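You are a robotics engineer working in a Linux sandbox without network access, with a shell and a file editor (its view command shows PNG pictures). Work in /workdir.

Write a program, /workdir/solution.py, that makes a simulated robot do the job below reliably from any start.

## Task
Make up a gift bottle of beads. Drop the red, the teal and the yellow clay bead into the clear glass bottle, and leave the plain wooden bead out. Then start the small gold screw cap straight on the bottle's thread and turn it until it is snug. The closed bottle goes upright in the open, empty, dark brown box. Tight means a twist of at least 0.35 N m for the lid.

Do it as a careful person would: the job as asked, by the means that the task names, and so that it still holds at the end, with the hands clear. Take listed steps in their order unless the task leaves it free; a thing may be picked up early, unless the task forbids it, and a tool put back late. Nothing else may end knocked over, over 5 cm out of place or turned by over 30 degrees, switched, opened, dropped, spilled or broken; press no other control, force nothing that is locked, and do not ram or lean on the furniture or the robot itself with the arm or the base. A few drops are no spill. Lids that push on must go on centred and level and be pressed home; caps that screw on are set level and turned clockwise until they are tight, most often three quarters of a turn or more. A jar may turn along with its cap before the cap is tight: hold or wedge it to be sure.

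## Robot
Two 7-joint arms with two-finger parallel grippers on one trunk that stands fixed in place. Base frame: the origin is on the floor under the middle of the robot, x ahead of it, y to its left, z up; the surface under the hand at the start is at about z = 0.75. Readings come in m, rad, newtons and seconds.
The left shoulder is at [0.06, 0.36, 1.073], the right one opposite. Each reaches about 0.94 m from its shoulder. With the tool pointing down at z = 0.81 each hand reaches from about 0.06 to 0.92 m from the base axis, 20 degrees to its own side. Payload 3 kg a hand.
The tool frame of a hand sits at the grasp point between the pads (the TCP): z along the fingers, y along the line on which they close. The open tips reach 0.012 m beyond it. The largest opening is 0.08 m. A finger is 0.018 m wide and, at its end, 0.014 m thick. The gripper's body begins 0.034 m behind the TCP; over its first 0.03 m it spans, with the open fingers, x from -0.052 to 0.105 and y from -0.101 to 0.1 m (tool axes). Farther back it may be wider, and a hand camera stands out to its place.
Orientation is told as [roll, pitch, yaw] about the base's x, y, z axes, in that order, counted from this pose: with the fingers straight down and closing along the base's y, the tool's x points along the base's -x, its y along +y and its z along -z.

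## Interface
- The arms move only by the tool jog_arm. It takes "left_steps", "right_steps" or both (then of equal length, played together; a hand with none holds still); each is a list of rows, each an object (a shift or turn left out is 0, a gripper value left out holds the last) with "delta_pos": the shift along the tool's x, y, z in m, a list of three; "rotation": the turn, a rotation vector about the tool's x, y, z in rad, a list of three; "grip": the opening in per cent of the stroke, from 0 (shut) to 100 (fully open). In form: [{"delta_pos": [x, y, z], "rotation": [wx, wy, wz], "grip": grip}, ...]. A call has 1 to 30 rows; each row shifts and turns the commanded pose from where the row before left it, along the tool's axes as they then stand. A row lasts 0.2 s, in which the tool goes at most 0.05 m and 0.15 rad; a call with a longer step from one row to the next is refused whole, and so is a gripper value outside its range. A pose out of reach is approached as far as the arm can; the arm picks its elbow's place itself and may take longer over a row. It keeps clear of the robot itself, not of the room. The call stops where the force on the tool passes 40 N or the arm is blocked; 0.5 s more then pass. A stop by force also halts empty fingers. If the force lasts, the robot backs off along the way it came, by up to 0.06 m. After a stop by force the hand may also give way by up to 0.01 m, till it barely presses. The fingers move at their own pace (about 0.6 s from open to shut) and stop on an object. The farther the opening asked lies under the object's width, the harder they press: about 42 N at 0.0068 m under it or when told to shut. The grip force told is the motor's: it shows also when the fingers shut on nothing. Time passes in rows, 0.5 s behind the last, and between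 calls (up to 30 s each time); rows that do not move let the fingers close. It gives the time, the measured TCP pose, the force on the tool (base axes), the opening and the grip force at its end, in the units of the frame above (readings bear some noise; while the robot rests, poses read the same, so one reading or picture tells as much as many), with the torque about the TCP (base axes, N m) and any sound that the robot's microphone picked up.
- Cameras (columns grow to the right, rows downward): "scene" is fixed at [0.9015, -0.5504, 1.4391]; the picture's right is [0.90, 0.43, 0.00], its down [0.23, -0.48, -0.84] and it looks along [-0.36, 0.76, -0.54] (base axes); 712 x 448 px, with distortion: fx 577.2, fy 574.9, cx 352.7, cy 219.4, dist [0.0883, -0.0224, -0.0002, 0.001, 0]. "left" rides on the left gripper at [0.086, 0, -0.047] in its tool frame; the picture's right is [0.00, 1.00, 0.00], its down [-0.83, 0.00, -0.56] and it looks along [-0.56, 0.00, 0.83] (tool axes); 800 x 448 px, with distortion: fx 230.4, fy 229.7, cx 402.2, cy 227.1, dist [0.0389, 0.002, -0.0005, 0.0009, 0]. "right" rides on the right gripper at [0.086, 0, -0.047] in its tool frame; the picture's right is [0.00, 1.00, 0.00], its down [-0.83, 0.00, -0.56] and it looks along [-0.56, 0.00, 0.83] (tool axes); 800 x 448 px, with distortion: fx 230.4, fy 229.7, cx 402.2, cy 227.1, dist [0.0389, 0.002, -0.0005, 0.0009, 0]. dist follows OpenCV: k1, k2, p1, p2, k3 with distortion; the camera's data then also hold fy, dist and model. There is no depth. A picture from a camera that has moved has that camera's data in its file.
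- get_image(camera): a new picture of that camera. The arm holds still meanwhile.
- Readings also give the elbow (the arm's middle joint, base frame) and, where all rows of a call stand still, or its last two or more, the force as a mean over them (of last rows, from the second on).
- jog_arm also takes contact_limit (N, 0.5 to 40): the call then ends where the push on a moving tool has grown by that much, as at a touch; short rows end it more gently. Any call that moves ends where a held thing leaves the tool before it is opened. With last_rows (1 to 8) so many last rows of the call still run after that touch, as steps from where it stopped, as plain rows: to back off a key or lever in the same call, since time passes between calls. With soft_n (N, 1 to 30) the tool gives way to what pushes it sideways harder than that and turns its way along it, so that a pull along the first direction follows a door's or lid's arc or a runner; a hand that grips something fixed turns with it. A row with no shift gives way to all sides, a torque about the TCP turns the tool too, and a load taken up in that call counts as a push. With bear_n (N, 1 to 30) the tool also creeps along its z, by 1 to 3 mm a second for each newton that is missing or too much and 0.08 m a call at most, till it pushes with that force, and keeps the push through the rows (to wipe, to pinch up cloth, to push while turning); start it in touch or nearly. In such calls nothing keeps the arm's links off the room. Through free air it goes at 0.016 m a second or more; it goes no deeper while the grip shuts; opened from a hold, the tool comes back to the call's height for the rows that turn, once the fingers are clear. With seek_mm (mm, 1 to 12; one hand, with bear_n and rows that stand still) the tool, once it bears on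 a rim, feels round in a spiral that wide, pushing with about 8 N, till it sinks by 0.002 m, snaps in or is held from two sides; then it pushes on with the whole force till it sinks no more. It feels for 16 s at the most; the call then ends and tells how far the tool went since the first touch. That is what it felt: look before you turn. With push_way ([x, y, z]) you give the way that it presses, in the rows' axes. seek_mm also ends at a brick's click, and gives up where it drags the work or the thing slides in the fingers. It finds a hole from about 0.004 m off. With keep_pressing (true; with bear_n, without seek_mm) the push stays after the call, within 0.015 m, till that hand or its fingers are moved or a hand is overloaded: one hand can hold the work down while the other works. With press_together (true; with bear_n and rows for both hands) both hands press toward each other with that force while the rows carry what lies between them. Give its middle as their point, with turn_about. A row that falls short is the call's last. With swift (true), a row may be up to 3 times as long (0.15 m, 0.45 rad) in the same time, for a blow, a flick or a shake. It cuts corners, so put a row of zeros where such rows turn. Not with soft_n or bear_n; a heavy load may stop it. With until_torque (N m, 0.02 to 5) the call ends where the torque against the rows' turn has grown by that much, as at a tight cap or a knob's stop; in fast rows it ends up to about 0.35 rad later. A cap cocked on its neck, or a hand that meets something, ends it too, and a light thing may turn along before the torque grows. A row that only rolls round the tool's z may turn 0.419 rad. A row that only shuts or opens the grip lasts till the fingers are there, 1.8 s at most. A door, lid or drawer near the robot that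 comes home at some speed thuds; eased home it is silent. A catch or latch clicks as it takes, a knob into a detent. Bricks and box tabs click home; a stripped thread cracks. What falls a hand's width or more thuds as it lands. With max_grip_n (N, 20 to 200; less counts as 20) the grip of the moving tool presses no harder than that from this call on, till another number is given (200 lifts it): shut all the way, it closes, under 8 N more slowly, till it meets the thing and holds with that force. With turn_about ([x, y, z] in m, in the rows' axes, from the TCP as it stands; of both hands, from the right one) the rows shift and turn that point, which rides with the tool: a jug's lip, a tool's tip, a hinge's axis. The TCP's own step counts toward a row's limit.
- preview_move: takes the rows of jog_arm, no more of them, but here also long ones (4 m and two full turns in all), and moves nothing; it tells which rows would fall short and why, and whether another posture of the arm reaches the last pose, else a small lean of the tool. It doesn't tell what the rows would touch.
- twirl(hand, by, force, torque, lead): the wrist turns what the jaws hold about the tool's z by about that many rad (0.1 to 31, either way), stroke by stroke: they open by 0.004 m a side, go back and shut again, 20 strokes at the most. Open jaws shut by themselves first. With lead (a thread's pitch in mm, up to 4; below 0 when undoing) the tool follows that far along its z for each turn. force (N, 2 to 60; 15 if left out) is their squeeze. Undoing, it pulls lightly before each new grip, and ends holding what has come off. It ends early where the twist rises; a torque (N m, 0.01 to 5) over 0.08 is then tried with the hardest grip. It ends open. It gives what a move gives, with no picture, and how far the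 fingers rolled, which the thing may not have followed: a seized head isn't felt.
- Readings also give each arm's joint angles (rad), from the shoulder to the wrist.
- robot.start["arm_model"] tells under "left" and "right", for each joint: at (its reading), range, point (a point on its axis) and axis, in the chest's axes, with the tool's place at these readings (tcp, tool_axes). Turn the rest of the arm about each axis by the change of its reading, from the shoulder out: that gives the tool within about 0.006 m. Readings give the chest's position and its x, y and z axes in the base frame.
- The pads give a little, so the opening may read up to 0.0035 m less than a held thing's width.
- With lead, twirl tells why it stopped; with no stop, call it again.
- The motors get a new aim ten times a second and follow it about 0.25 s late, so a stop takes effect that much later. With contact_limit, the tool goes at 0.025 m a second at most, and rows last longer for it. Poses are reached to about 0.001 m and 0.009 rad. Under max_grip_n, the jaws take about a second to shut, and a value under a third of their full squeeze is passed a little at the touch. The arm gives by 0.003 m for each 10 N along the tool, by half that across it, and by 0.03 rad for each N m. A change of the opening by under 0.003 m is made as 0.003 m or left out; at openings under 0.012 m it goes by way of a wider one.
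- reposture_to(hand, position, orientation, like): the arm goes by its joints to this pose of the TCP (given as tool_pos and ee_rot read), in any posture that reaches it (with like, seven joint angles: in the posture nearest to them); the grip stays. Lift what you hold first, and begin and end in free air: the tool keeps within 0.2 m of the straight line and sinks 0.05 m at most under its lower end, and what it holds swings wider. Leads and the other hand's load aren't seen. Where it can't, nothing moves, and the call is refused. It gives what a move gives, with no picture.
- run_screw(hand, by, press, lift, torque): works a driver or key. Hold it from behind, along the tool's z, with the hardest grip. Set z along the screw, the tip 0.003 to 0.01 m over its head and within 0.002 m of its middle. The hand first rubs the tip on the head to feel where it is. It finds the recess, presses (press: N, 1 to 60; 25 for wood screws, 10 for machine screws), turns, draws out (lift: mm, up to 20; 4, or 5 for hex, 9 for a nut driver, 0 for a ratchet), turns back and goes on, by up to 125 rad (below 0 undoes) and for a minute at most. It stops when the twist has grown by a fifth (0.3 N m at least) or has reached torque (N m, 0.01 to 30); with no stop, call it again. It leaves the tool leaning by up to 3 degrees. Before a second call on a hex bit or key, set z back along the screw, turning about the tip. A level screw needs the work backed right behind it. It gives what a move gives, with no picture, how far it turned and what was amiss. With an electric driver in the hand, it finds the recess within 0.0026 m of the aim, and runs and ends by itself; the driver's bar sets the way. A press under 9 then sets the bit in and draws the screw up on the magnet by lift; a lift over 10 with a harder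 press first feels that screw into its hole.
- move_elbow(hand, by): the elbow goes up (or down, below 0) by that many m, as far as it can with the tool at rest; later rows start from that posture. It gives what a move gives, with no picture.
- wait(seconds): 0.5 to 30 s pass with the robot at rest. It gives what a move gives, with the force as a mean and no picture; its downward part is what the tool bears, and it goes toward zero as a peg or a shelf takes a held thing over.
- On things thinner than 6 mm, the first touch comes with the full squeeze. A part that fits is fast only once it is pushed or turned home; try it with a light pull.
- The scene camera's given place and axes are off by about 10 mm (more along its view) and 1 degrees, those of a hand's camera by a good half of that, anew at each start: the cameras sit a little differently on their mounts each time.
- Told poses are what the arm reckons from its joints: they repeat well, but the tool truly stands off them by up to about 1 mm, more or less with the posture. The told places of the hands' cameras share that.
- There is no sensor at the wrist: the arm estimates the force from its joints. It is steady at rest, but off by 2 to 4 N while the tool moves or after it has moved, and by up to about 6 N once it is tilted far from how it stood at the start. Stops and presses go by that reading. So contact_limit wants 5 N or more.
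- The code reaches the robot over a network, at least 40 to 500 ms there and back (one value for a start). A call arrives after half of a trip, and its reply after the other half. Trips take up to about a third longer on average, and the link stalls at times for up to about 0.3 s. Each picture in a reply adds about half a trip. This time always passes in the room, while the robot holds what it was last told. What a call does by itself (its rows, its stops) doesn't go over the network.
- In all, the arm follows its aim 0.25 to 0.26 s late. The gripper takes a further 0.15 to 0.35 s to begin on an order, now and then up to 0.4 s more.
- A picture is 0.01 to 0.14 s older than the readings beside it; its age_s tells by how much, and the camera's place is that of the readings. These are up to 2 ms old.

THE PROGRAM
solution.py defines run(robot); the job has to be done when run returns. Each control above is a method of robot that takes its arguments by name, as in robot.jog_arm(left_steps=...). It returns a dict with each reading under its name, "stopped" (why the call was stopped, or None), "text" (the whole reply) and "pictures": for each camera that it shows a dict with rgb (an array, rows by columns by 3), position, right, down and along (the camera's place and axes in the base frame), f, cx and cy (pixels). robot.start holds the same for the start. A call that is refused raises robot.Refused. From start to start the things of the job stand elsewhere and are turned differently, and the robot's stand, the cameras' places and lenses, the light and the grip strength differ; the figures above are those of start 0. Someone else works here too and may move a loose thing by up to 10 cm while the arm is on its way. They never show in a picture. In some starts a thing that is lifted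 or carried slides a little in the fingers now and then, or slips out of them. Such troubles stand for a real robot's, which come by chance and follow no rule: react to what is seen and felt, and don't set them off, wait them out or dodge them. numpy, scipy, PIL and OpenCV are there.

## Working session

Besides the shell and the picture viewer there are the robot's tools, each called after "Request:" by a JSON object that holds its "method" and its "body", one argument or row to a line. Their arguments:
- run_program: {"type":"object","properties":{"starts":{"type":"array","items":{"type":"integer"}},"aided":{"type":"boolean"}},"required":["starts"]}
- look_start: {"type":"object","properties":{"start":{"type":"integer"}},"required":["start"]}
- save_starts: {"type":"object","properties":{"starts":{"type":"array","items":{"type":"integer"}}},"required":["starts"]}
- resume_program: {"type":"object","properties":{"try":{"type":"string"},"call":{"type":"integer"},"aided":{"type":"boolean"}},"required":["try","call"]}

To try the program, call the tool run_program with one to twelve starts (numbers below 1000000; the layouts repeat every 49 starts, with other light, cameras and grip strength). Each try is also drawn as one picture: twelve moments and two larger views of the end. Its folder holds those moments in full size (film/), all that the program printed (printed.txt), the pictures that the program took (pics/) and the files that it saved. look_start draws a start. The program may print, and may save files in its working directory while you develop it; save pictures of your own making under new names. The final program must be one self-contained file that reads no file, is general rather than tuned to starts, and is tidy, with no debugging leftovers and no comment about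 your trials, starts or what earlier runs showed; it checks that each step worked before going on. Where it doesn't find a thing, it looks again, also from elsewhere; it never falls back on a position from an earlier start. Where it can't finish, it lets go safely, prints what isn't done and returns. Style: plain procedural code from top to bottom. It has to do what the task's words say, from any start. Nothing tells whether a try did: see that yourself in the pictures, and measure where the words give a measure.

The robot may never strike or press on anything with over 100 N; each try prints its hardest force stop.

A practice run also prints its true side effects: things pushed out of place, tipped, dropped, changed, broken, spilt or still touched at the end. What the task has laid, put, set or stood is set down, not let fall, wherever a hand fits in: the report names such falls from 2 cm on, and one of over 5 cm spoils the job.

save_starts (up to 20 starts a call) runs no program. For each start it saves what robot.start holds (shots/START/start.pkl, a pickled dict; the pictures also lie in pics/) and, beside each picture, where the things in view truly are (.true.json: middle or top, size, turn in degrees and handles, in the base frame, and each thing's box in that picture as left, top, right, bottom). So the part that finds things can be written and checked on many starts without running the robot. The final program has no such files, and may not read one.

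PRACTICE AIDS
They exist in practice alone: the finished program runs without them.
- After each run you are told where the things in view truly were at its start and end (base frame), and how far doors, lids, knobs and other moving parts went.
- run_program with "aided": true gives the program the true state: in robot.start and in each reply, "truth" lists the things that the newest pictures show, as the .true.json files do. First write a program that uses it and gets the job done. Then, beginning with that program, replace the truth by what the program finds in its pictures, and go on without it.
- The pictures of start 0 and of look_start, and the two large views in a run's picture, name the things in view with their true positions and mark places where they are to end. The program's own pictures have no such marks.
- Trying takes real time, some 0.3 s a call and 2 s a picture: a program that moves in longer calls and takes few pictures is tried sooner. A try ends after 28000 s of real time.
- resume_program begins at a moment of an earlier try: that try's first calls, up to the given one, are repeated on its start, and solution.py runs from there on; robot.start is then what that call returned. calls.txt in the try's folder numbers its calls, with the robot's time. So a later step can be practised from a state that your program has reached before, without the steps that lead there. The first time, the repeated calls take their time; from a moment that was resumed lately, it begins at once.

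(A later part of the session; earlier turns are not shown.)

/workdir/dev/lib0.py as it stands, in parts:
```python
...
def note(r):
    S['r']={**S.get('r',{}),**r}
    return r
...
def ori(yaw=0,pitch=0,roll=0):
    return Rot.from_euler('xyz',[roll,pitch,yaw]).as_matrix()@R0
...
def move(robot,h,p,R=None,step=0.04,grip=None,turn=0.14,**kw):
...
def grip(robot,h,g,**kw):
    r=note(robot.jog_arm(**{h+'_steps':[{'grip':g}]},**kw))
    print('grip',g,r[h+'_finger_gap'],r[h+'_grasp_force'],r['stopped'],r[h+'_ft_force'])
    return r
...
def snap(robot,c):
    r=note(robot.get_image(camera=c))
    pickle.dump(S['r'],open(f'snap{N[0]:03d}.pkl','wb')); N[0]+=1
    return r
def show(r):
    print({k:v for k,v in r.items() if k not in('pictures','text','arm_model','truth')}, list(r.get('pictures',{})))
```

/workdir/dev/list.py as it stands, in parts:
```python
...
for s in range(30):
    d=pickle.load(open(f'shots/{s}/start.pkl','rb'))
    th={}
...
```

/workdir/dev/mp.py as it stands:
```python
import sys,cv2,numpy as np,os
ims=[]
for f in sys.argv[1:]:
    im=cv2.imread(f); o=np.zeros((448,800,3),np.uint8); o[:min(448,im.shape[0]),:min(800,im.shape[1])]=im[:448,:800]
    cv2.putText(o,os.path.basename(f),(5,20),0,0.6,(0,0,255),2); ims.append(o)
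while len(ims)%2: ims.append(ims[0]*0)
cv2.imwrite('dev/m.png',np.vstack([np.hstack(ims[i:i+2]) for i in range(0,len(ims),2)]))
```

```bash
cd /workdir; cat > dev/kin.py <<'E'
import numpy as np,pickle
from scipy.spatial.transform import Rotation as Rot
from scipy.optimize import least_squares
st=pickle.load(open('/workdir/shots/3/start.pkl','rb'))
AM=st['arm_model']; CH=np.array(st['chest position'])
def fk(h,q):
    m=AM[h]; R=np.eye(3); t=np.zeros(3); pts=[];ax=[]
    for i in range(7):
        a=np.array(m['axis'][i]); a/=np.linalg.norm(a); p=np.array(m['point'][i])
        pts.append(R@p+t+CH); ax.append(R@a)
        Ri=Rot.from_rotvec(a*(q[i]-m['at'][i])).as_matrix()
        t=R@(p-Ri@p)+t; R=R@Ri
    return R@np.array(m['tcp'])+t+CH, R@np.array(m['tool_axes']).T, np.array(pts),np.array(ax)
def ik(h,p,R,q0,w=0.003):
    rg=np.array(AM[h]['range'])
    def f(q):
        a,b,_,_=fk(h,q)
        return np.r_[a-p,0.3*Rot.from_matrix(b@R.T).as_rotvec(),w*(q-q0)]
    s=least_squares(f,np.clip(q0,rg[:,0]+.06,rg[:,1]-.06),bounds=(rg[:,0]+.05,rg[:,1]-.05))
    return s.x,np.linalg.norm(s.fun[:6])
def side(az,tilt):
    z=np.array([np.cos(az)*np.cos(tilt),np.sin(az)*np.cos(tilt),-np.sin(tilt)])
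    y=np.array([np.sin(az),-np.cos(az),0]); x=np.cross(y,z)
    if x[2]<0: y=-y;x=-x
    return np.c_[x,y,z]
if __name__=='__main__':
    np.set_printoptions(precision=2,suppress=True,linewidth=200)
    rng=np.random.default_rng(0); rg=np.array(AM['right']['range'])
    for p in ([0.56,-0.05,0.807],):
      for az in (30,45,60,75,90,105):
        R=side(np.radians(az),0.08); sols=[]
        for k in range(30):
            q,e=ik('right',np.array(p),R,rng.uniform(rg[:,0],rg[:,1]),0.0005)
            _,_,pts,ax=fk('right',q)
            if e<1e-3 and pts[4][2]>0.84 and pts[3][2]>1.0 and q[1]>0: sols.append((q,pts))
        print(p,az)
        for q,pts in sorted(sols,key=lambda s:s[0][0])[:6]: print('   ',q,'elbow',pts[3],'wrist',pts[4])
E
python3 dev/kin.py
```

```text
[0.56, -0.05, 0.807] 30
    [-0.77  1.38  1.    2.31  2.66  1.07 -0.99] elbow [ 0.34 -0.53  1.09] wrist [ 0.42 -0.22  0.87]
    [-0.49  1.02  0.84  2.34  2.81  1.24 -0.66] elbow [ 0.35 -0.44  1.19] wrist [ 0.41 -0.2   0.89]
    [-0.49  1.02  0.84  2.34  2.81  1.24 -0.66] elbow [ 0.35 -0.44  1.19] wrist [ 0.41 -0.2   0.89]
    [-0.49  1.02  0.84  2.34  2.81  1.24 -0.66] elbow [ 0.35 -0.44  1.19] wrist [ 0.41 -0.2   0.89]
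    [ 1.45  0.88 -0.72  2.34 -2.81  1.24  0.49] elbow [ 0.15 -0.09  1.23] wrist [ 0.37 -0.11  0.9 ]
    [ 1.45  0.88 -0.72  2.34 -2.81  1.24  0.49] elbow [ 0.15 -0.09  1.23] wrist [ 0.37 -0.11  0.9 ]
[0.56, -0.05, 0.807] 45
    [-0.93  1.61  1.1   2.19  2.42  0.59 -1.04] elbow [ 0.31 -0.57  1.02] wrist [ 0.47 -0.25  0.87]
    [-0.79  1.34  1.02  2.23  2.43  0.77 -0.8 ] elbow [ 0.33 -0.54  1.1 ] wrist [ 0.46 -0.24  0.89]
    [-0.77  1.31  1.01  2.23  2.43  0.79 -0.77] elbow [ 0.34 -0.53  1.11] wrist [ 0.46 -0.24  0.89]
    [-0.56  1.03  0.86  2.27  2.5   0.98 -0.53] elbow [ 0.35 -0.47  1.19] wrist [ 0.45 -0.22  0.9 ]
    [ 0.5   0.64 -0.04  2.35  2.81  1.35  0.07] elbow [ 0.29 -0.24  1.28] wrist [ 0.41 -0.19  0.91]
    [ 0.5   0.64 -0.04  2.35  2.81  1.35  0.07] elbow [ 0.29 -0.24  1.28] wrist [ 0.41 -0.19  0.91]
[0.56, -0.05, 0.807] 60
    [-0.88  1.52  1.15  2.12  2.02  0.37 -0.58] elbow [ 0.32 -0.56  1.06] wrist [ 0.5  -0.25  0.9 ]
    [-0.83  1.41  1.1   2.14  2.03  0.47 -0.51] elbow [ 0.33 -0.55  1.09] wrist [ 0.5  -0.24  0.9 ]
    [-0.58  1.03  0.86  2.2   2.13  0.81 -0.27] elbow [ 0.34 -0.47  1.19] wrist [ 0.48 -0.23  0.91]
    [-0.5   0.95  0.79  2.21  2.16  0.89 -0.22] elbow [ 0.34 -0.45  1.21] wrist [ 0.48 -0.23  0.91]
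    [-0.37  0.86  0.67  2.22  2.21  0.99 -0.15] elbow [ 0.34 -0.41  1.23] wrist [ 0.47 -0.23  0.91]
    [-0.17  0.76  0.48  2.24  2.27  1.12 -0.06] elbow [ 0.33 -0.37  1.25] wrist [ 0.46 -0.23  0.91]
[0.56, -0.05, 0.807] 75
    [-0.95  1.68  1.23  2.18  1.03  0.14  0.25] elbow [ 0.3  -0.57  1.01] wrist [ 0.49 -0.24  0.91]
    [-0.5   0.97  0.78  2.13  1.75  0.84  0.06] elbow [ 0.35 -0.45  1.2 ] wrist [ 0.5  -0.24  0.91]
    [-0.48  0.95  0.76  2.13  1.76  0.87  0.07] elbow [ 0.35 -0.44  1.21] wrist [ 0.5  -0.24  0.91]
    [-0.46  0.94  0.74  2.13  1.77  0.89  0.07] elbow [ 0.35 -0.44  1.21] wrist [ 0.5  -0.24  0.91]
    [-0.22  0.8   0.49  2.15  1.89  1.08  0.12] elbow [ 0.34 -0.38  1.24] wrist [ 0.5  -0.24  0.91]
    [0.17 0.71 0.11 2.17 2.04 1.31 0.2 ] elbow [ 0.32 -0.31  1.26] wrist [ 0.49 -0.24  0.91]
[0.56, -0.05, 0.807] 90
    [-0.96  1.68  1.15  2.14  0.22  0.37  0.97] elbow [ 0.3  -0.57  1.01] wrist [ 0.49 -0.25  0.87]
    [-0.96  1.68  1.15  2.14  0.22  0.37  0.97] elbow [ 0.3  -0.57  1.01] wrist [ 0.49 -0.25  0.87]
    [-0.8   1.37  1.07  2.09  0.86  0.54  0.55] elbow [ 0.33 -0.54  1.1 ] wrist [ 0.51 -0.25  0.9 ]
    [-0.67  1.18  0.95  2.05  1.12  0.71  0.41] elbow [ 0.35 -0.5   1.15] wrist [ 0.52 -0.25  0.9 ]
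    [-0.31  0.89  0.57  2.03  1.48  1.06  0.32] elbow [ 0.35 -0.41  1.22] wrist [ 0.53 -0.25  0.91]
    [0.23 0.77 0.   2.03 1.76 1.42 0.33] elbow [ 0.33 -0.3   1.24] wrist [ 0.53 -0.25  0.91]
[0.56, -0.05, 0.807] 105
    [-0.9   1.68  1.16  1.96  0.    0.73  1.15] elbow [ 0.31 -0.56  1.01] wrist [ 0.54 -0.27  0.86]
    [-0.63  1.24  0.92  1.92  0.73  0.9   0.69] elbow [ 0.35 -0.49  1.13] wrist [ 0.56 -0.26  0.89]
    [-0.61  1.21  0.9   1.92  0.77  0.91  0.67] elbow [ 0.35 -0.49  1.14] wrist [ 0.56 -0.26  0.89]
    [-0.52  1.12  0.8   1.9   0.91  1.    0.6 ] elbow [ 0.36 -0.46  1.16] wrist [ 0.56 -0.26  0.9 ]
    [-0.48  1.08  0.76  1.9   0.96  1.03  0.58] elbow [ 0.36 -0.45  1.17] wrist [ 0.57 -0.26  0.9 ]
    [ 0.31  0.86 -0.12  1.86  1.55  1.59  0.43] elbow [ 0.34 -0.28  1.22] wrist [ 0.58 -0.25  0.9 ]
```

```bash
cd /workdir; cat > dev/cam.py <<'E'
import numpy as np,cv2
def project(c,P):
    d=np.asarray(P,float)-c['position']
    z=d@c['along']; zz=np.maximum(z,1e-3)
    x=d@c['right']/zz; y=d@c['down']/zz
    k1,k2,p1,p2,k3=c['dist']; r2=x*x+y*y; g=1+r2*(k1+r2*(k2+r2*k3))
    u=(x*g+2*p1*x*y+p2*(r2+2*x*x))*c['f']+c['cx']; v=(y*g+p1*(r2+2*y*y)+2*p2*x*y)*c['fy']+c['cy']
    bad=(z<0.01)|(r2>4.5)
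    return np.where(bad,-99,u),np.where(bad,-99,v)
def ortho(c,z,x0,x1,y0,y1,res):
    X,Y=np.meshgrid(np.arange(x0,x1,res),np.arange(y0,y1,res),indexing='ij')
    u,v=project(c,np.dstack([X,Y,X*0+z]))
    return cv2.remap(c['rgb'],u.astype('f4'),v.astype('f4'),cv2.INTER_LINEAR)
E
python3 - <<'E'
import sys; sys.path.insert(0,'dev')
from cam import *
import pickle
ims=[]
for s in (0,2,12,25):
    d=pickle.load(open(f'shots/{s}/start.pkl','rb'))
    o=ortho(d['pictures']['right'],0.75,0.4,1.1,-0.8,0.7,0.002)[:,:,::-1].copy()
    for x in (0.5,0.6,0.7,0.8,0.9,1.0): cv2.line(o,(0,int((x-.4)/.002)),(30,int((x-.4)/.002)),(0,0,255)); cv2.putText(o,str(x),(32,int((x-.4)/.002)),0,0.4,(0,0,255))
    cv2.line(o,(400,0),(400,20),(0,0,255))
    ims.append(o)
cv2.imwrite('dev/m.png',np.vstack([np.hstack(ims[:2]),np.hstack(ims[2:])]))
E
```

```text
(no output)
```

View /workdir/dev/m.png

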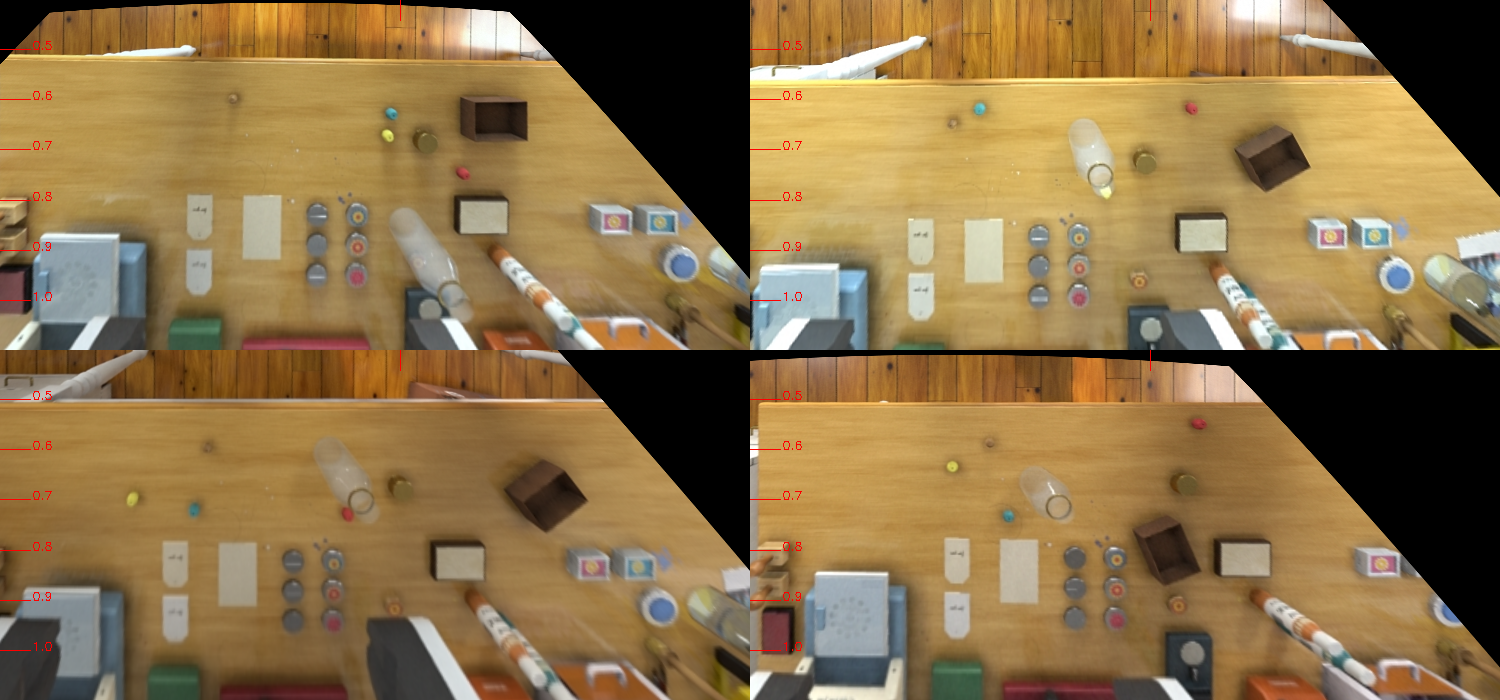

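```bash
cd /workdir; cat >> dev/lib0.py <<'E'
def side(az,tilt):
    z=np.array([np.cos(az)*np.cos(tilt),np.sin(az)*np.cos(tilt),-np.sin(tilt)])
    y=np.array([np.sin(az),-np.cos(az),0]); x=np.cross(y,z)
    if x[2]<0: y=-y;x=-x
    return np.c_[x,y,z]
def tr(robot,c='right',names=('lid','gift bottle')):
    r=snap(robot,c)
    for t in r['truth']:
        if t['name'] in names: print('   ',{k:v for k,v in t.items() if k not in('size',)})
def extra(r):
    return [l for l in r['text'].split('\n') if not l.startswith(('left_','right_','chest','time')) and 'allow' not in l]
E
cat > dev/e3.py <<'E'
def run(robot):
    note(robot.start)
    h='right'
    B=np.array([0.624,-0.056,0])
    r=move(robot,'left',[0.45,0.4,1.15])
    for b in ([0.604,-0.156],[0.565,-0.164],[0.68,-0.149]):
        yaw=np.arctan2(B[1]-b[1],B[0]-b[0])
        move(robot,h,b+[0.95],ori(yaw),grip=45)
        move(robot,h,b+[0.7645],ori(yaw),step=0.02)
        grip(robot,h,0,max_grip_n=20)
        move(robot,h,b+[0.92],ori(yaw),step=0.03)
        move(robot,h,B+[0,0,0.92],ori(0))
        move(robot,h,B+[0,0,0.893],ori(0),step=0.01)
        snap(robot,h)
        grip(robot,h,45)
        move(robot,h,B+[0,0,0.95],ori(0))
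        tr(robot,h,('clay bead','gift bottle'))
    R=side(np.pi/2,0.08)
    move(robot,h,B+[0,-0.14,0.95],ori(0),grip=100)
    move(robot,h,B+[0,-0.14,0.92],R)
    move(robot,h,B+[0,-0.08,0.81],R,step=0.02)
    snap(robot,h);snap(robot,'scene')
    move(robot,h,B+[0,-0.004,0.807],R,step=0.01,contact_limit=8)
    snap(robot,h)
    grip(robot,h,0,max_grip_n=200)
    tr(robot);snap(robot,'scene')
E
cat dev/lib0.py dev/e3.py > solution.py
```

```text
(no output)
```

Request:
{"method": "run_program", "body": {
  "starts": [3],
  "aided": true
}}

```text
start 3: the program ran to its end; ended at 61 s after 41 calls; force stops 0; side effects: gift bottle is still touched; picture: runs/006_start3/film.png
truly, at the start (base frame, m): clay bead middle [0.604, -0.156, 0.758], turned -33.0 degrees; gift bottle middle [0.624, -0.056, 0.814], turned -56.0 degrees; clay bead middle [0.565, -0.164, 0.758], turned 167.0 degrees; clay bead middle [0.68, -0.149, 0.758], turned 39.0 degrees; kraft gift box inside top [0.617, 0.254, 0.752], turned 121.0 degrees; wood bead middle [0.59, -0.33, 0.758], turned 0.0 degrees
truly, at the end (base frame, m): clay bead middle [0.616, -0.036, 0.764], turned -160.0 degrees; gift bottle middle [0.623, -0.056, 0.814], turned -56.0 degrees; clay bead middle [0.624, -0.053, 0.762], turned 92.0 degrees; clay bead middle [0.611, -0.071, 0.764], turned -33.0 degrees; kraft gift box inside top [0.617, 0.254, 0.752], turned 121.0 degrees; lid middle [0.67, 0.05, 0.758], turned 0.0 degrees; badge front middle [0.82, -0.08, 0.754], turned -90.0 degrees; badge back middle [0.82, -0.16, 0.753], turned -90.0 degrees; badge front middle [0.88, -0.08, 0.754], turned -90.0 degrees; wood bead middle [0.59, -0.33, 0.758], turned 0.0 degrees; badge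 back middle [0.88, -0.16, 0.753], turned -90.0 degrees; wooden plaque middle [0.815, 0.165, 0.756], turned -90.0 degrees; wooden rosette middle [0.91, 0.04, 0.754], turned -90.0 degrees; plain card middle [0.85, -0.27, 0.75], turned -90.0 degrees; kraft gift box middle [0.617, 0.254, 0.765], turned 121.0 degrees; badge front middle [0.94, -0.08, 0.754], turned -90.0 degrees
127, 0.934, -1.71]
right -> [ 0.68   -0.149   0.7645] err [ 0.1 -0.1  0. ] rot [ 0.002  0.006 -0.003] F [-1.1, -0.5, -0.1] T [0.1, -0.03, -0.07] gap 0.036 q [0.161, 0.791, 0.176, 1.751, -0.208, 0.623, -1.656]
grip 0 0.0197 18.4 None [-0.7, -0.5, -0.4]
right -> [ 0.68  -0.149  0.92 ] err [-0.5 -0.4  0.3] rot [ 0.003 -0.001 -0.001] F [0.2, 0.5, -2.3] T [-0.09, 0.09, -0.09] gap 0.0197 q [0.138, 0.496, 0.211, 1.791, -0.127, 0.867, -1.705]
right -> [ 0.624 -0.056  0.92 ] err [-0.3  0.6  0.4] rot [ 0.    -0.005  0.007] F [0.9, -0.8, 0.2] T [0.13, 0.09, -0.08] gap 0.0197 q [0.565, 0.449, -0.077, 1.855, 0.04, 0.834, 0.463]
right -> [ 0.624 -0.056  0.893] err [ 0.3 -0.2 -0.6] rot [-0.004  0.002  0.   ] F [1.1, -1.0, -0.8] T [0.13, 0.2, -0.09] gap 0.0197 q [0.562, 0.497, -0.073, 1.857, 0.045, 0.792, 0.468]
grip 45 0.0357 0.0 None [1.3, -0.6, -1.0]
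right -> [ 0.624 -0.056  0.95 ] err [-0.6 -0.6 -0.3] rot [-0.002 -0.002 -0.002] F [-1.5, 0.5, -1.5] T [-0.03, -0.13, -0.21] gap 0.0357 q [0.564, 0.403, -0.075, 1.841, 0.035, 0.897, 0.473]
    {'name': 'clay bead', 'centre': [0.617, -0.037, 0.764], 'yaw': -160.0, 'tilt': 90, 'foot_top_z': [0.75, 0.778]}
    {'name': 'gift bottle', 'centre': [0.624, -0.056, 0.814], 'yaw': -56.0, 'tilt': 0, 'foot_top_z': [0.75, 0.878]}
    {'name': 'clay bead', 'centre': [0.625, -0.053, 0.762], 'yaw': 92.0, 'tilt': 180, 'foot_top_z': [0.754, 0.77]}
    {'name': 'clay bead', 'centre': [0.612, -0.071, 0.764], 'yaw': -33.0, 'tilt': 90, 'foot_top_z': [0.75, 0.778]}
right -> [ 0.624 -0.196  0.95 ] err [-0.2  0.9 -0.3] rot [ 0.004 -0.002  0.002] F [0.1, 0.2, -0.4] T [0.01, 0.13, -0.08] gap 0.0792 q [0.41, 0.264, -0.131, 2.058, 0.052, 0.822, 0.246]
right -> [ 0.624 -0.196  0.92 ] err [0.4 0.3 0.1] rot [ 0.003  0.005 -0.007] F [1.3, -1.1, -2.1] T [0.28, 0.03, -0.11] gap 0.0792 q [-0.068, 0.583, -0.002, 1.995, 1.478, 1.539, 0.567]
right -> [ 0.624 -0.136  0.81 ] err [ 0.3 -0.7 -1.2] rot [-0.002 -0.002 -0.002] F [1.5, -1.8, -1.4] T [0.24, -0.02, -0.01] gap 0.0792 q [-0.009, 0.85, 0.059, 1.861, 1.546, 1.442, 0.431]
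right -> [ 0.624 -0.06   0.807] err [-1.5  0.1  1. ] rot [-0.002 -0.001  0.009] F [1.9, -2.0, -2.1] T [0.22, -0.16, -0.16] gap 0.0792 q [0.089, 0.873, 0.112, 1.822, 1.637, 1.354, 0.442]
grip 0 0.0649 33.3 None [1.8, -2.7, 0.9]
    {'name': 'gift bottle', 'centre': [0.623, -0.056, 0.814], 'yaw': -56.0, 'tilt': 0, 'foot_top_z': [0.75, 0.878]}
    {'name': 'lid', 'centre': [0.67, 0.05, 0.758], 'yaw': 0.0, 'tilt': 0, 'foot_top_z': [0.75, 0.766]}
```

```bash
cd /workdir; d=$(ls -d runs/* | tail -1); echo $d; cut -c1-250 $d/printed.txt | head -30; tail -3 $d/calls.txt; python3 dev/mp.py $(ls $d/pics/*.png | grep -v /000_ | sed -n '1p;2p;5p;6p;7p;8p;10p;11p')
```

```text
runs/006_start3
left -> [0.45 0.4  1.15] err [-0.3  0.8 -0.1] rot [-0.003 -0.002 -0.002] F [0.7, 2.0, 0.3] T [-0.28, -0.15, -0.02] gap 0.0799 q [0.143, -0.541, -0.209, 2.388, -0.108, 1.286, -0.007]
right -> [ 0.604 -0.156  0.95 ] err [-0.1  0.2 -0.1] rot [0.001 0.005 0.002] F [-0.1, -0.6, -0.5] T [0.05, -0.01, -0.13] gap 0.036 q [0.227, 0.25, 0.136, 2.075, -0.042, 0.826, -0.988]
right -> [ 0.604  -0.156   0.7645] err [0.9 0.1 0.2] rot [-0.003 -0.005 -0.001] F [0.7, -0.1, 0.2] T [0.0, 0.03, -0.07] gap 0.036 q [0.258, 0.627, 0.093, 2.066, -0.133, 0.45, -0.92]
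grip 0 0.0194 18.4 None [0.7, -0.2, -0.1]
right -> [ 0.604 -0.156  0.92 ] err [ 0.  -0.5 -0.1] rot [ 0.004 -0.002 -0.001] F [-0.1, -0.9, -0.5] T [0.27, 0.0, -0.12] gap 0.0194 q [0.206, 0.297, 0.155, 2.098, -0.061, 0.749, -0.972]
right -> [ 0.624 -0.056  0.92 ] err [-0.5  0.6  0. ] rot [-0.     0.001  0.005] F [1.0, -0.9, 0.0] T [0.19, 0.06, -0.13] gap 0.0194 q [0.499, 0.45, -0.005, 1.85, 0.005, 0.843, 0.487]
right -> [ 0.624 -0.056  0.893] err [ 0.4 -0.3  0.2] rot [ 0.     0.002 -0.003] F [0.6, -0.1, -0.7] T [0.04, -0.1, 0.0] gap 0.0194 q [0.499, 0.494, -0.005, 1.859, 0.005, 0.791, 0.494]
grip 45 0.0364 0.0 None [0.7, -0.2, -0.7]
right -> [ 0.624 -0.056  0.95 ] err [ 0.1 -0.4 -0.5] rot [ 0.     0.    -0.003] F [0.4, 1.5, -1.1] T [-0.09, 0.13, -0.09] gap 0.0364 q [0.497, 0.405, -0.005, 1.836, 0.003, 0.901, 0.496]
    {'name': 'clay bead', 'centre': [0.619, -0.047, 0.764], 'yaw': -134.0, 'tilt': 56, 'foot_top_z': [0.748, 0.78]}
    {'name': 'gift bottle', 'centre': [0.624, -0.056, 0.814], 'yaw': -56.0, 'tilt': 0, 'foot_top_z': [0.75, 0.878]}
    {'name': 'clay bead', 'centre': [0.562, -0.168, 0.76], 'yaw': 162.0, 'tilt': 56, 'foot_top_z': [0.744, 0.776]}
    {'name': 'clay bead', 'centre': [0.68, -0.149, 0.758], 'yaw': 39.0, 'tilt': 0, 'foot_top_z': [0.75, 0.766]}
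right -> [ 0.565 -0.164  0.95 ] err [-0.1  0.1  0.8] rot [ 0.004 -0.002  0.002] F [-0.5, 1.0, -1.0] T [0.13, 0.11, -0.15] gap 0.0364 q [0.281, 0.14, 0.091, 2.229, -0.014, 0.77, -0.693]
right -> [ 0.565  -0.164   0.7645] err [ 0.9 -0.8  0. ] rot [-0.006 -0.004 -0.003] F [0.0, -0.6, -0.4] T [0.04, -0.08, -0.16] gap 0.0364 q [0.337, 0.555, 0.026, 2.211, -0.056, 0.375, -0.656]
grip 0 0.0201 17.7 None [0.2, 0.0, 0.3]
right -> [ 0.565 -0.164  0.92 ] err [ 0.3  0.5 -0.2] rot [0.001 0.002 0.006] F [-0.2, -0.3, -0.2] T [0.09, 0.01, -0.11] gap 0.0201 q [0.302, 0.199, 0.07, 2.241, -0.019, 0.703, -0.693]
right -> [ 0.624 -0.056  0.92 ] err [ 0.3 -0.5  0.1] rot [0.004 0.003 0.005] F [0.5, -0.7, -0.8] T [0.06, 0.0, -0.08] gap 0.0201 q [0.518, 0.45, -0.03, 1.85, 0.023, 0.843, 0.473]
right -> [ 0.624 -0.056  0.893] err [-0.2  0.1  0. ] rot [-0.005 -0.001 -0.005] F [0.6, -0.8, -0.2] T [0.18, 0.05, -0.08] gap 0.0201 q [0.525, 0.494, -0.033, 1.861, 0.014, 0.789, 0.494]
grip 45 0.036 0.0 None [0.6, -0.8, -0.1]
right -> [ 0.624 -0.056  0.95 ] err [ 0.  -0.6 -1. ] rot [ 0.002 -0.    -0.007] F [0.5, 0.4, -1.2] T [-0.03, 0.15, -0.08] gap 0.036 q [0.52, 0.405, -0.03, 1.838, 0.017, 0.897, 0.489]
    {'name': 'clay bead', 'centre': [0.617, -0.037, 0.764], 'yaw': -166.0, 'tilt': 90, 'foot_top_z': [0.75, 0.778]}
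    {'name': 'gift bottle', 'centre': [0.624, -0.056, 0.814], 'yaw': -56.0, 'tilt': 0, 'foot_top_z': [0.75, 0.878]}
    {'name': 'clay bead', 'centre': [0.622, -0.055, 0.762], 'yaw': 85.0, 'tilt': 180, 'foot_top_z': [0.754, 0.77]}
    {'name': 'clay bead', 'centre': [0.68, -0.149, 0.758], 'yaw': 39.0, 'tilt': 0, 'foot_top_z': [0.75, 0.766]}
right -> [ 0.68  -0.149  0.95 ] err [0.3 1.2 1.4] rot [-0.004 -0.     0.006] F [0.8, 0.0, 1.6] T [0.03, 0.15, -0.08] gap 0.036 q [0.133, 0.457, 0.223, 1.765, -0.127, 0.934, -1.71]
right -> [ 0.68   -0.149   0.7645] err [ 0.1 -0.1  0. ] rot [ 0.002  0.006 -0.003] F [-1.1, -0.5, -0.1] T [0.1, -0.03, -0.07] gap 0.036 q [0.161, 0.791, 0.176, 1.751, -0.208, 0.623, -1.656]
grip 0 0.0197 18.4 None [-0.7, -0.5, -0.4]
right -> [ 0.68  -0.149  0.92 ] err [-0.5 -0.4  0.3] rot [ 0.003 -0.001 -0.001] F [0.2, 0.5, -2.3] T [-0.09, 0.09, -0.09] gap 0.0197 q [0.138, 0.496, 0.211, 1.791, -0.127, 0.867, -1.705]
right -> [ 0.624 -0.056  0.92 ] err [-0.3  0.6  0.4] rot [ 0.    -0.005  0.007] F [0.9, -0.8, 0.2] T [0.13, 0.09, -0.08] gap 0.0197 q [0.565, 0.449, -0.077, 1.855, 0.04, 0.834, 0.463]
39 61.0 s jog_arm
40 61.0 s get_image
41 61.1 s get_image
```

View /workdir/dev/m.png

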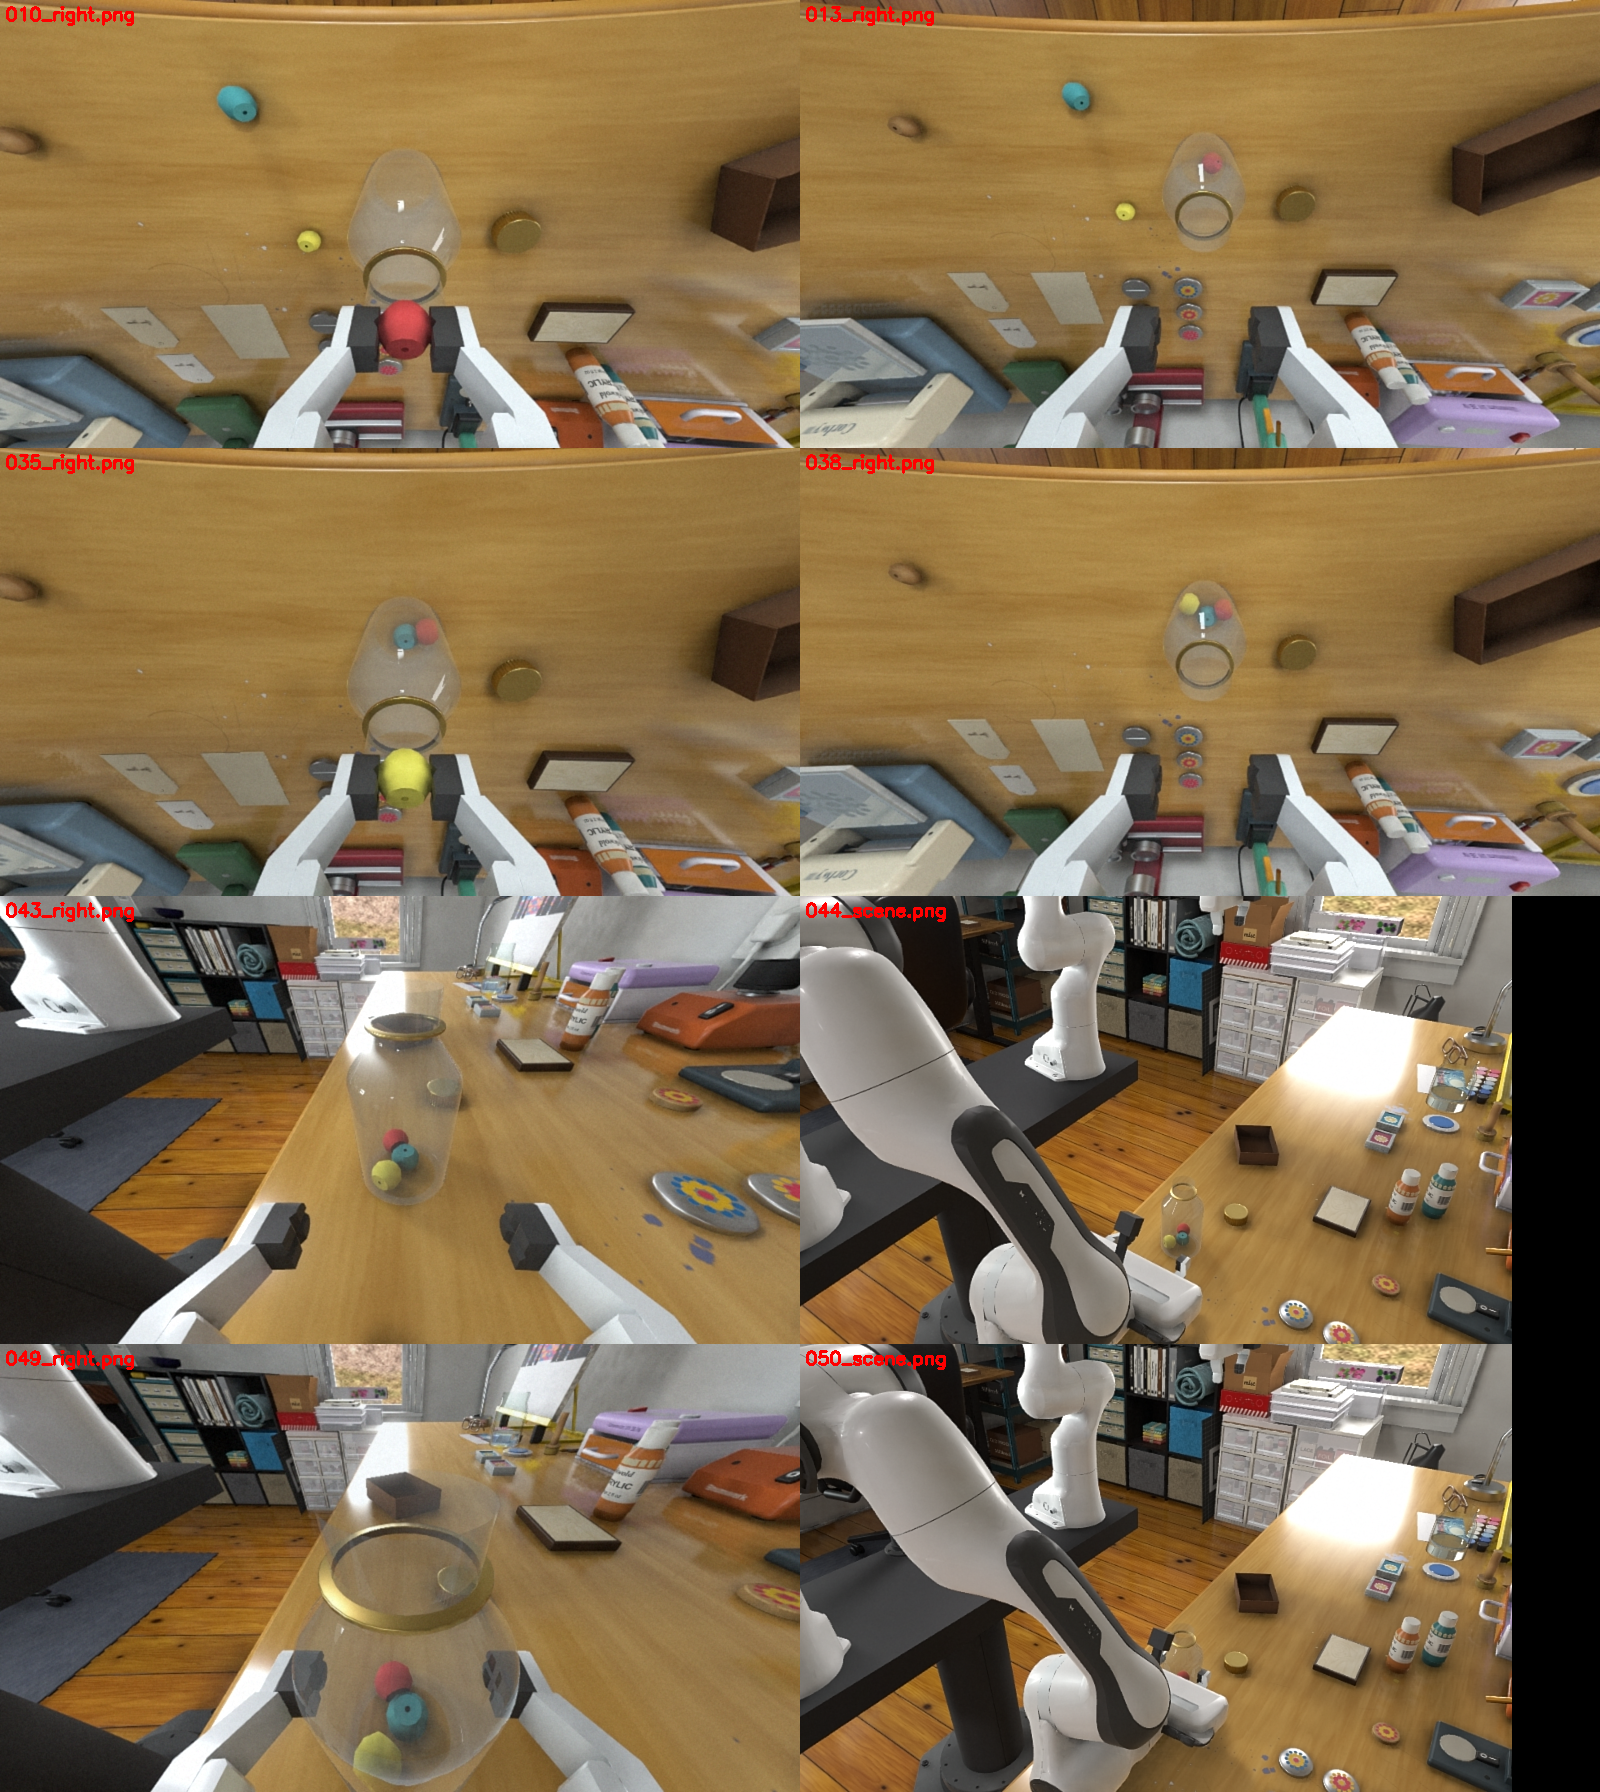

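```bash
cd /workdir; cat > dev/e4.py <<'E'
def st(r):
    print('  ',r['stopped'],'L',r['left_tool_pos'],r['left_ee_rot'],r['left_ft_force'],r['left_ft_torque'],r['left_finger_gap'],'q7',r['left_joint angles'][6],'R',r['right_tool_pos'],r['right_ee_rot'],r['right_ft_force'],r['right_ft_torque'],extra(r))
def run(robot):
    note(robot.start); note(robot.wait(seconds=0.5))
    h='left'
    B=np.array([0.624,-0.056,0])
    move(robot,h,[0.67,0.05,0.98],ori(-2.0))
    move(robot,h,[0.67,0.05,0.766],ori(-2.0),step=0.02,grip=70)
    grip(robot,h,0,max_grip_n=200)
    move(robot,h,[0.67,0.05,0.92],ori(-2.0),step=0.03)
    move(robot,h,[0.67,0.05,0.92],ori(1.0))
    r=move(robot,h,B+[-0.001,0,0.91],ori(1.0)); st(r)
    tr(robot)
    r=move(robot,h,B+[-0.001,0,0.875],ori(1.0),step=0.005,contact_limit=6); st(r)
    tr(robot)
    for i in range(12):
        r=note(robot.jog_arm(left_steps=[{'rotation':[0,0,0.1]}]*4,bear_n=8,until_torque=0.6)); st(r)
        if r['stopped']: break
    tr(robot)
    r=note(robot.wait(seconds=1)); st(r)
    tr(robot,'scene')
E
cat dev/lib0.py dev/e4.py > solution.py
```

```text
(no output)
```

Request:
{"method": "resume_program", "body": {
  "try": "006_start3",
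  "call": 39,
  "aided": true
}}

```text
start 3: the program ran to its end; ended at 98 s after 25 calls; force stops 0; side effects: gift bottle is still touched; gift bottle/cap is still touched; picture: runs/007_start3/film.png
truly, at the start (base frame, m): clay bead middle [0.604, -0.156, 0.758], turned -33.0 degrees; gift bottle middle [0.624, -0.056, 0.814], turned -56.0 degrees; clay bead middle [0.565, -0.164, 0.758], turned 167.0 degrees; clay bead middle [0.68, -0.149, 0.758], turned 39.0 degrees; kraft gift box inside top [0.617, 0.254, 0.752], turned 121.0 degrees; wood bead middle [0.59, -0.33, 0.758], turned 0.0 degrees
truly, at the end (base frame, m): clay bead middle [0.616, -0.036, 0.764], turned -160.0 degrees; gift bottle middle [0.623, -0.056, 0.814], turned -55.0 degrees; clay bead middle [0.624, -0.053, 0.762], turned 92.0 degrees; clay bead middle [0.611, -0.071, 0.764], turned -33.0 degrees; kraft gift box inside top [0.617, 0.254, 0.752], turned 121.0 degrees; lid middle [0.624, -0.057, 0.886], turned -103.0 degrees; badge front middle [0.82, -0.08, 0.754], turned -90.0 degrees; badge back middle [0.82, -0.16, 0.753], turned -90.0 degrees; badge front middle [0.88, -0.08, 0.754], turned -90.0 degrees; wood bead middle [0.59, -0.33, 0.758], turned 0.0 degrees; badge back middle [0.88, -0.16, 0.753], turned -90.0 degrees; wooden plaque middle [0.815, 0.165, 0.756], turned -90.0 degrees; wooden rosette middle [0.91, 0.04, 0.754], turned -90.0 degrees; plain card middle [0.85, -0.27, 0.75], turned -90.0 degrees; kraft gift box middle [0.617, 0.254, 0.765], turned 121.0 degrees; badge front middle [0.94, -0.08, 0.754], turned -90.0 degrees
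0.17] []
   None L [0.6241, -0.0579, 0.8938] [-0.002, -0.005, -0.595] [-1.0, 1.0, 9.0] [-0.08, -0.2, 0.0] 0.0388 q7 -0.038 R [0.623, -0.0604, 0.8079] [-0.012, 1.489, -1.576] [3.3, -1.5, -0.8] [0.19, 0.13, 0.0] []
   None L [0.6237, -0.0582, 0.8938] [-0.002, -0.005, -0.993] [-0.8, 1.9, 9.6] [-0.46, 0.11, 0.13] 0.0388 q7 -0.401 R [0.6229, -0.0603, 0.808] [0.008, 1.489, -1.557] [2.6, -2.4, -1.3] [0.29, 0.0, -0.01] []
   None L [0.6241, -0.0577, 0.8938] [-0.002, -0.007, -1.396] [1.0, 0.3, 5.3] [-0.27, 0.07, -0.07] 0.0388 q7 -0.773 R [0.623, -0.0604, 0.808] [0.0, 1.489, -1.564] [2.2, -2.3, -0.8] [0.24, -0.02, -0.01] []
   None L [0.6241, -0.058, 0.8939] [0.002, -0.003, -1.798] [0.8, 0.8, 8.2] [-0.39, 0.07, -0.09] 0.0388 q7 -1.136 R [0.6229, -0.0603, 0.808] [0.014, 1.489, -1.552] [2.0, -2.1, -1.3] [0.3, -0.01, -0.03] []
   None L [0.6234, -0.0582, 0.8939] [-0.002, -0.007, -2.194] [-0.3, -0.8, 6.7] [-0.1, 0.13, 0.0] 0.0388 q7 -1.501 R [0.6229, -0.0603, 0.808] [0.005, 1.489, -1.558] [2.9, -1.8, -1.0] [0.25, 0.05, 0.09] []
   None L [0.6235, -0.0577, 0.8939] [-0.003, -0.002, -2.599] [0.3, -0.1, 8.1] [-0.03, 0.22, -0.05] 0.0388 q7 -1.866 R [0.623, -0.0602, 0.808] [-0.009, 1.489, -1.574] [3.3, -1.6, -1.5] [0.33, 0.16, -0.03] []
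   None L [0.6236, -0.0577, 0.894] [0.004, 0.002, -2.993] [-0.2, 0.4, 6.6] [-0.1, 0.06, -0.03] 0.0388 q7 -2.227 R [0.623, -0.0601, 0.808] [-0.002, 1.487, -1.567] [2.8, -0.7, -1.2] [0.25, 0.05, -0.06] []
   None L [0.624, -0.0579, 0.8939] [0.0, 0.002, 2.887] [-2.3, 0.9, 8.0] [-0.09, -0.1, 0.02] 0.0388 q7 -2.595 R [0.6231, -0.0603, 0.8079] [-0.026, 1.491, -1.59] [2.8, -1.5, -0.9] [0.26, 0.11, -0.13] []
   None L [0.6239, -0.0575, 0.8936] [0.0, -0.002, 2.484] [0.1, -1.4, 7.2] [0.02, -0.08, 0.09] 0.0388 q7 -2.964 R [0.6231, -0.0603, 0.808] [-0.007, 1.489, -1.572] [2.8, -0.8, -0.6] [0.13, 0.04, -0.04] []
    {'name': 'gift bottle', 'centre': [0.623, -0.056, 0.814], 'yaw': -55.0, 'tilt': 0, 'foot_top_z': [0.75, 0.878]}
    {'name': 'lid', 'centre': [0.624, -0.057, 0.886], 'yaw': -103.0, 'tilt': 1, 'foot_top_z': [0.877, 0.894]}
   None L [0.624, -0.0575, 0.8936] [-0.002, -0.002, 2.484] [1.2, -0.4, 7.5] [0.07, -0.04, 0.08] 0.0388 q7 -2.964 R [0.6231, -0.0603, 0.8079] [-0.004, 1.49, -1.567] [3.2, -1.3, -0.8] [0.22, 0.0, -0.04] []
    {'name': 'gift bottle', 'centre': [0.623, -0.056, 0.814], 'yaw': -55.0, 'tilt': 0, 'foot_top_z': [0.75, 0.878]}
    {'name': 'lid', 'centre': [0.624, -0.057, 0.886], 'yaw': -103.0, 'tilt': 1, 'foot_top_z': [0.877, 0.894]}
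```

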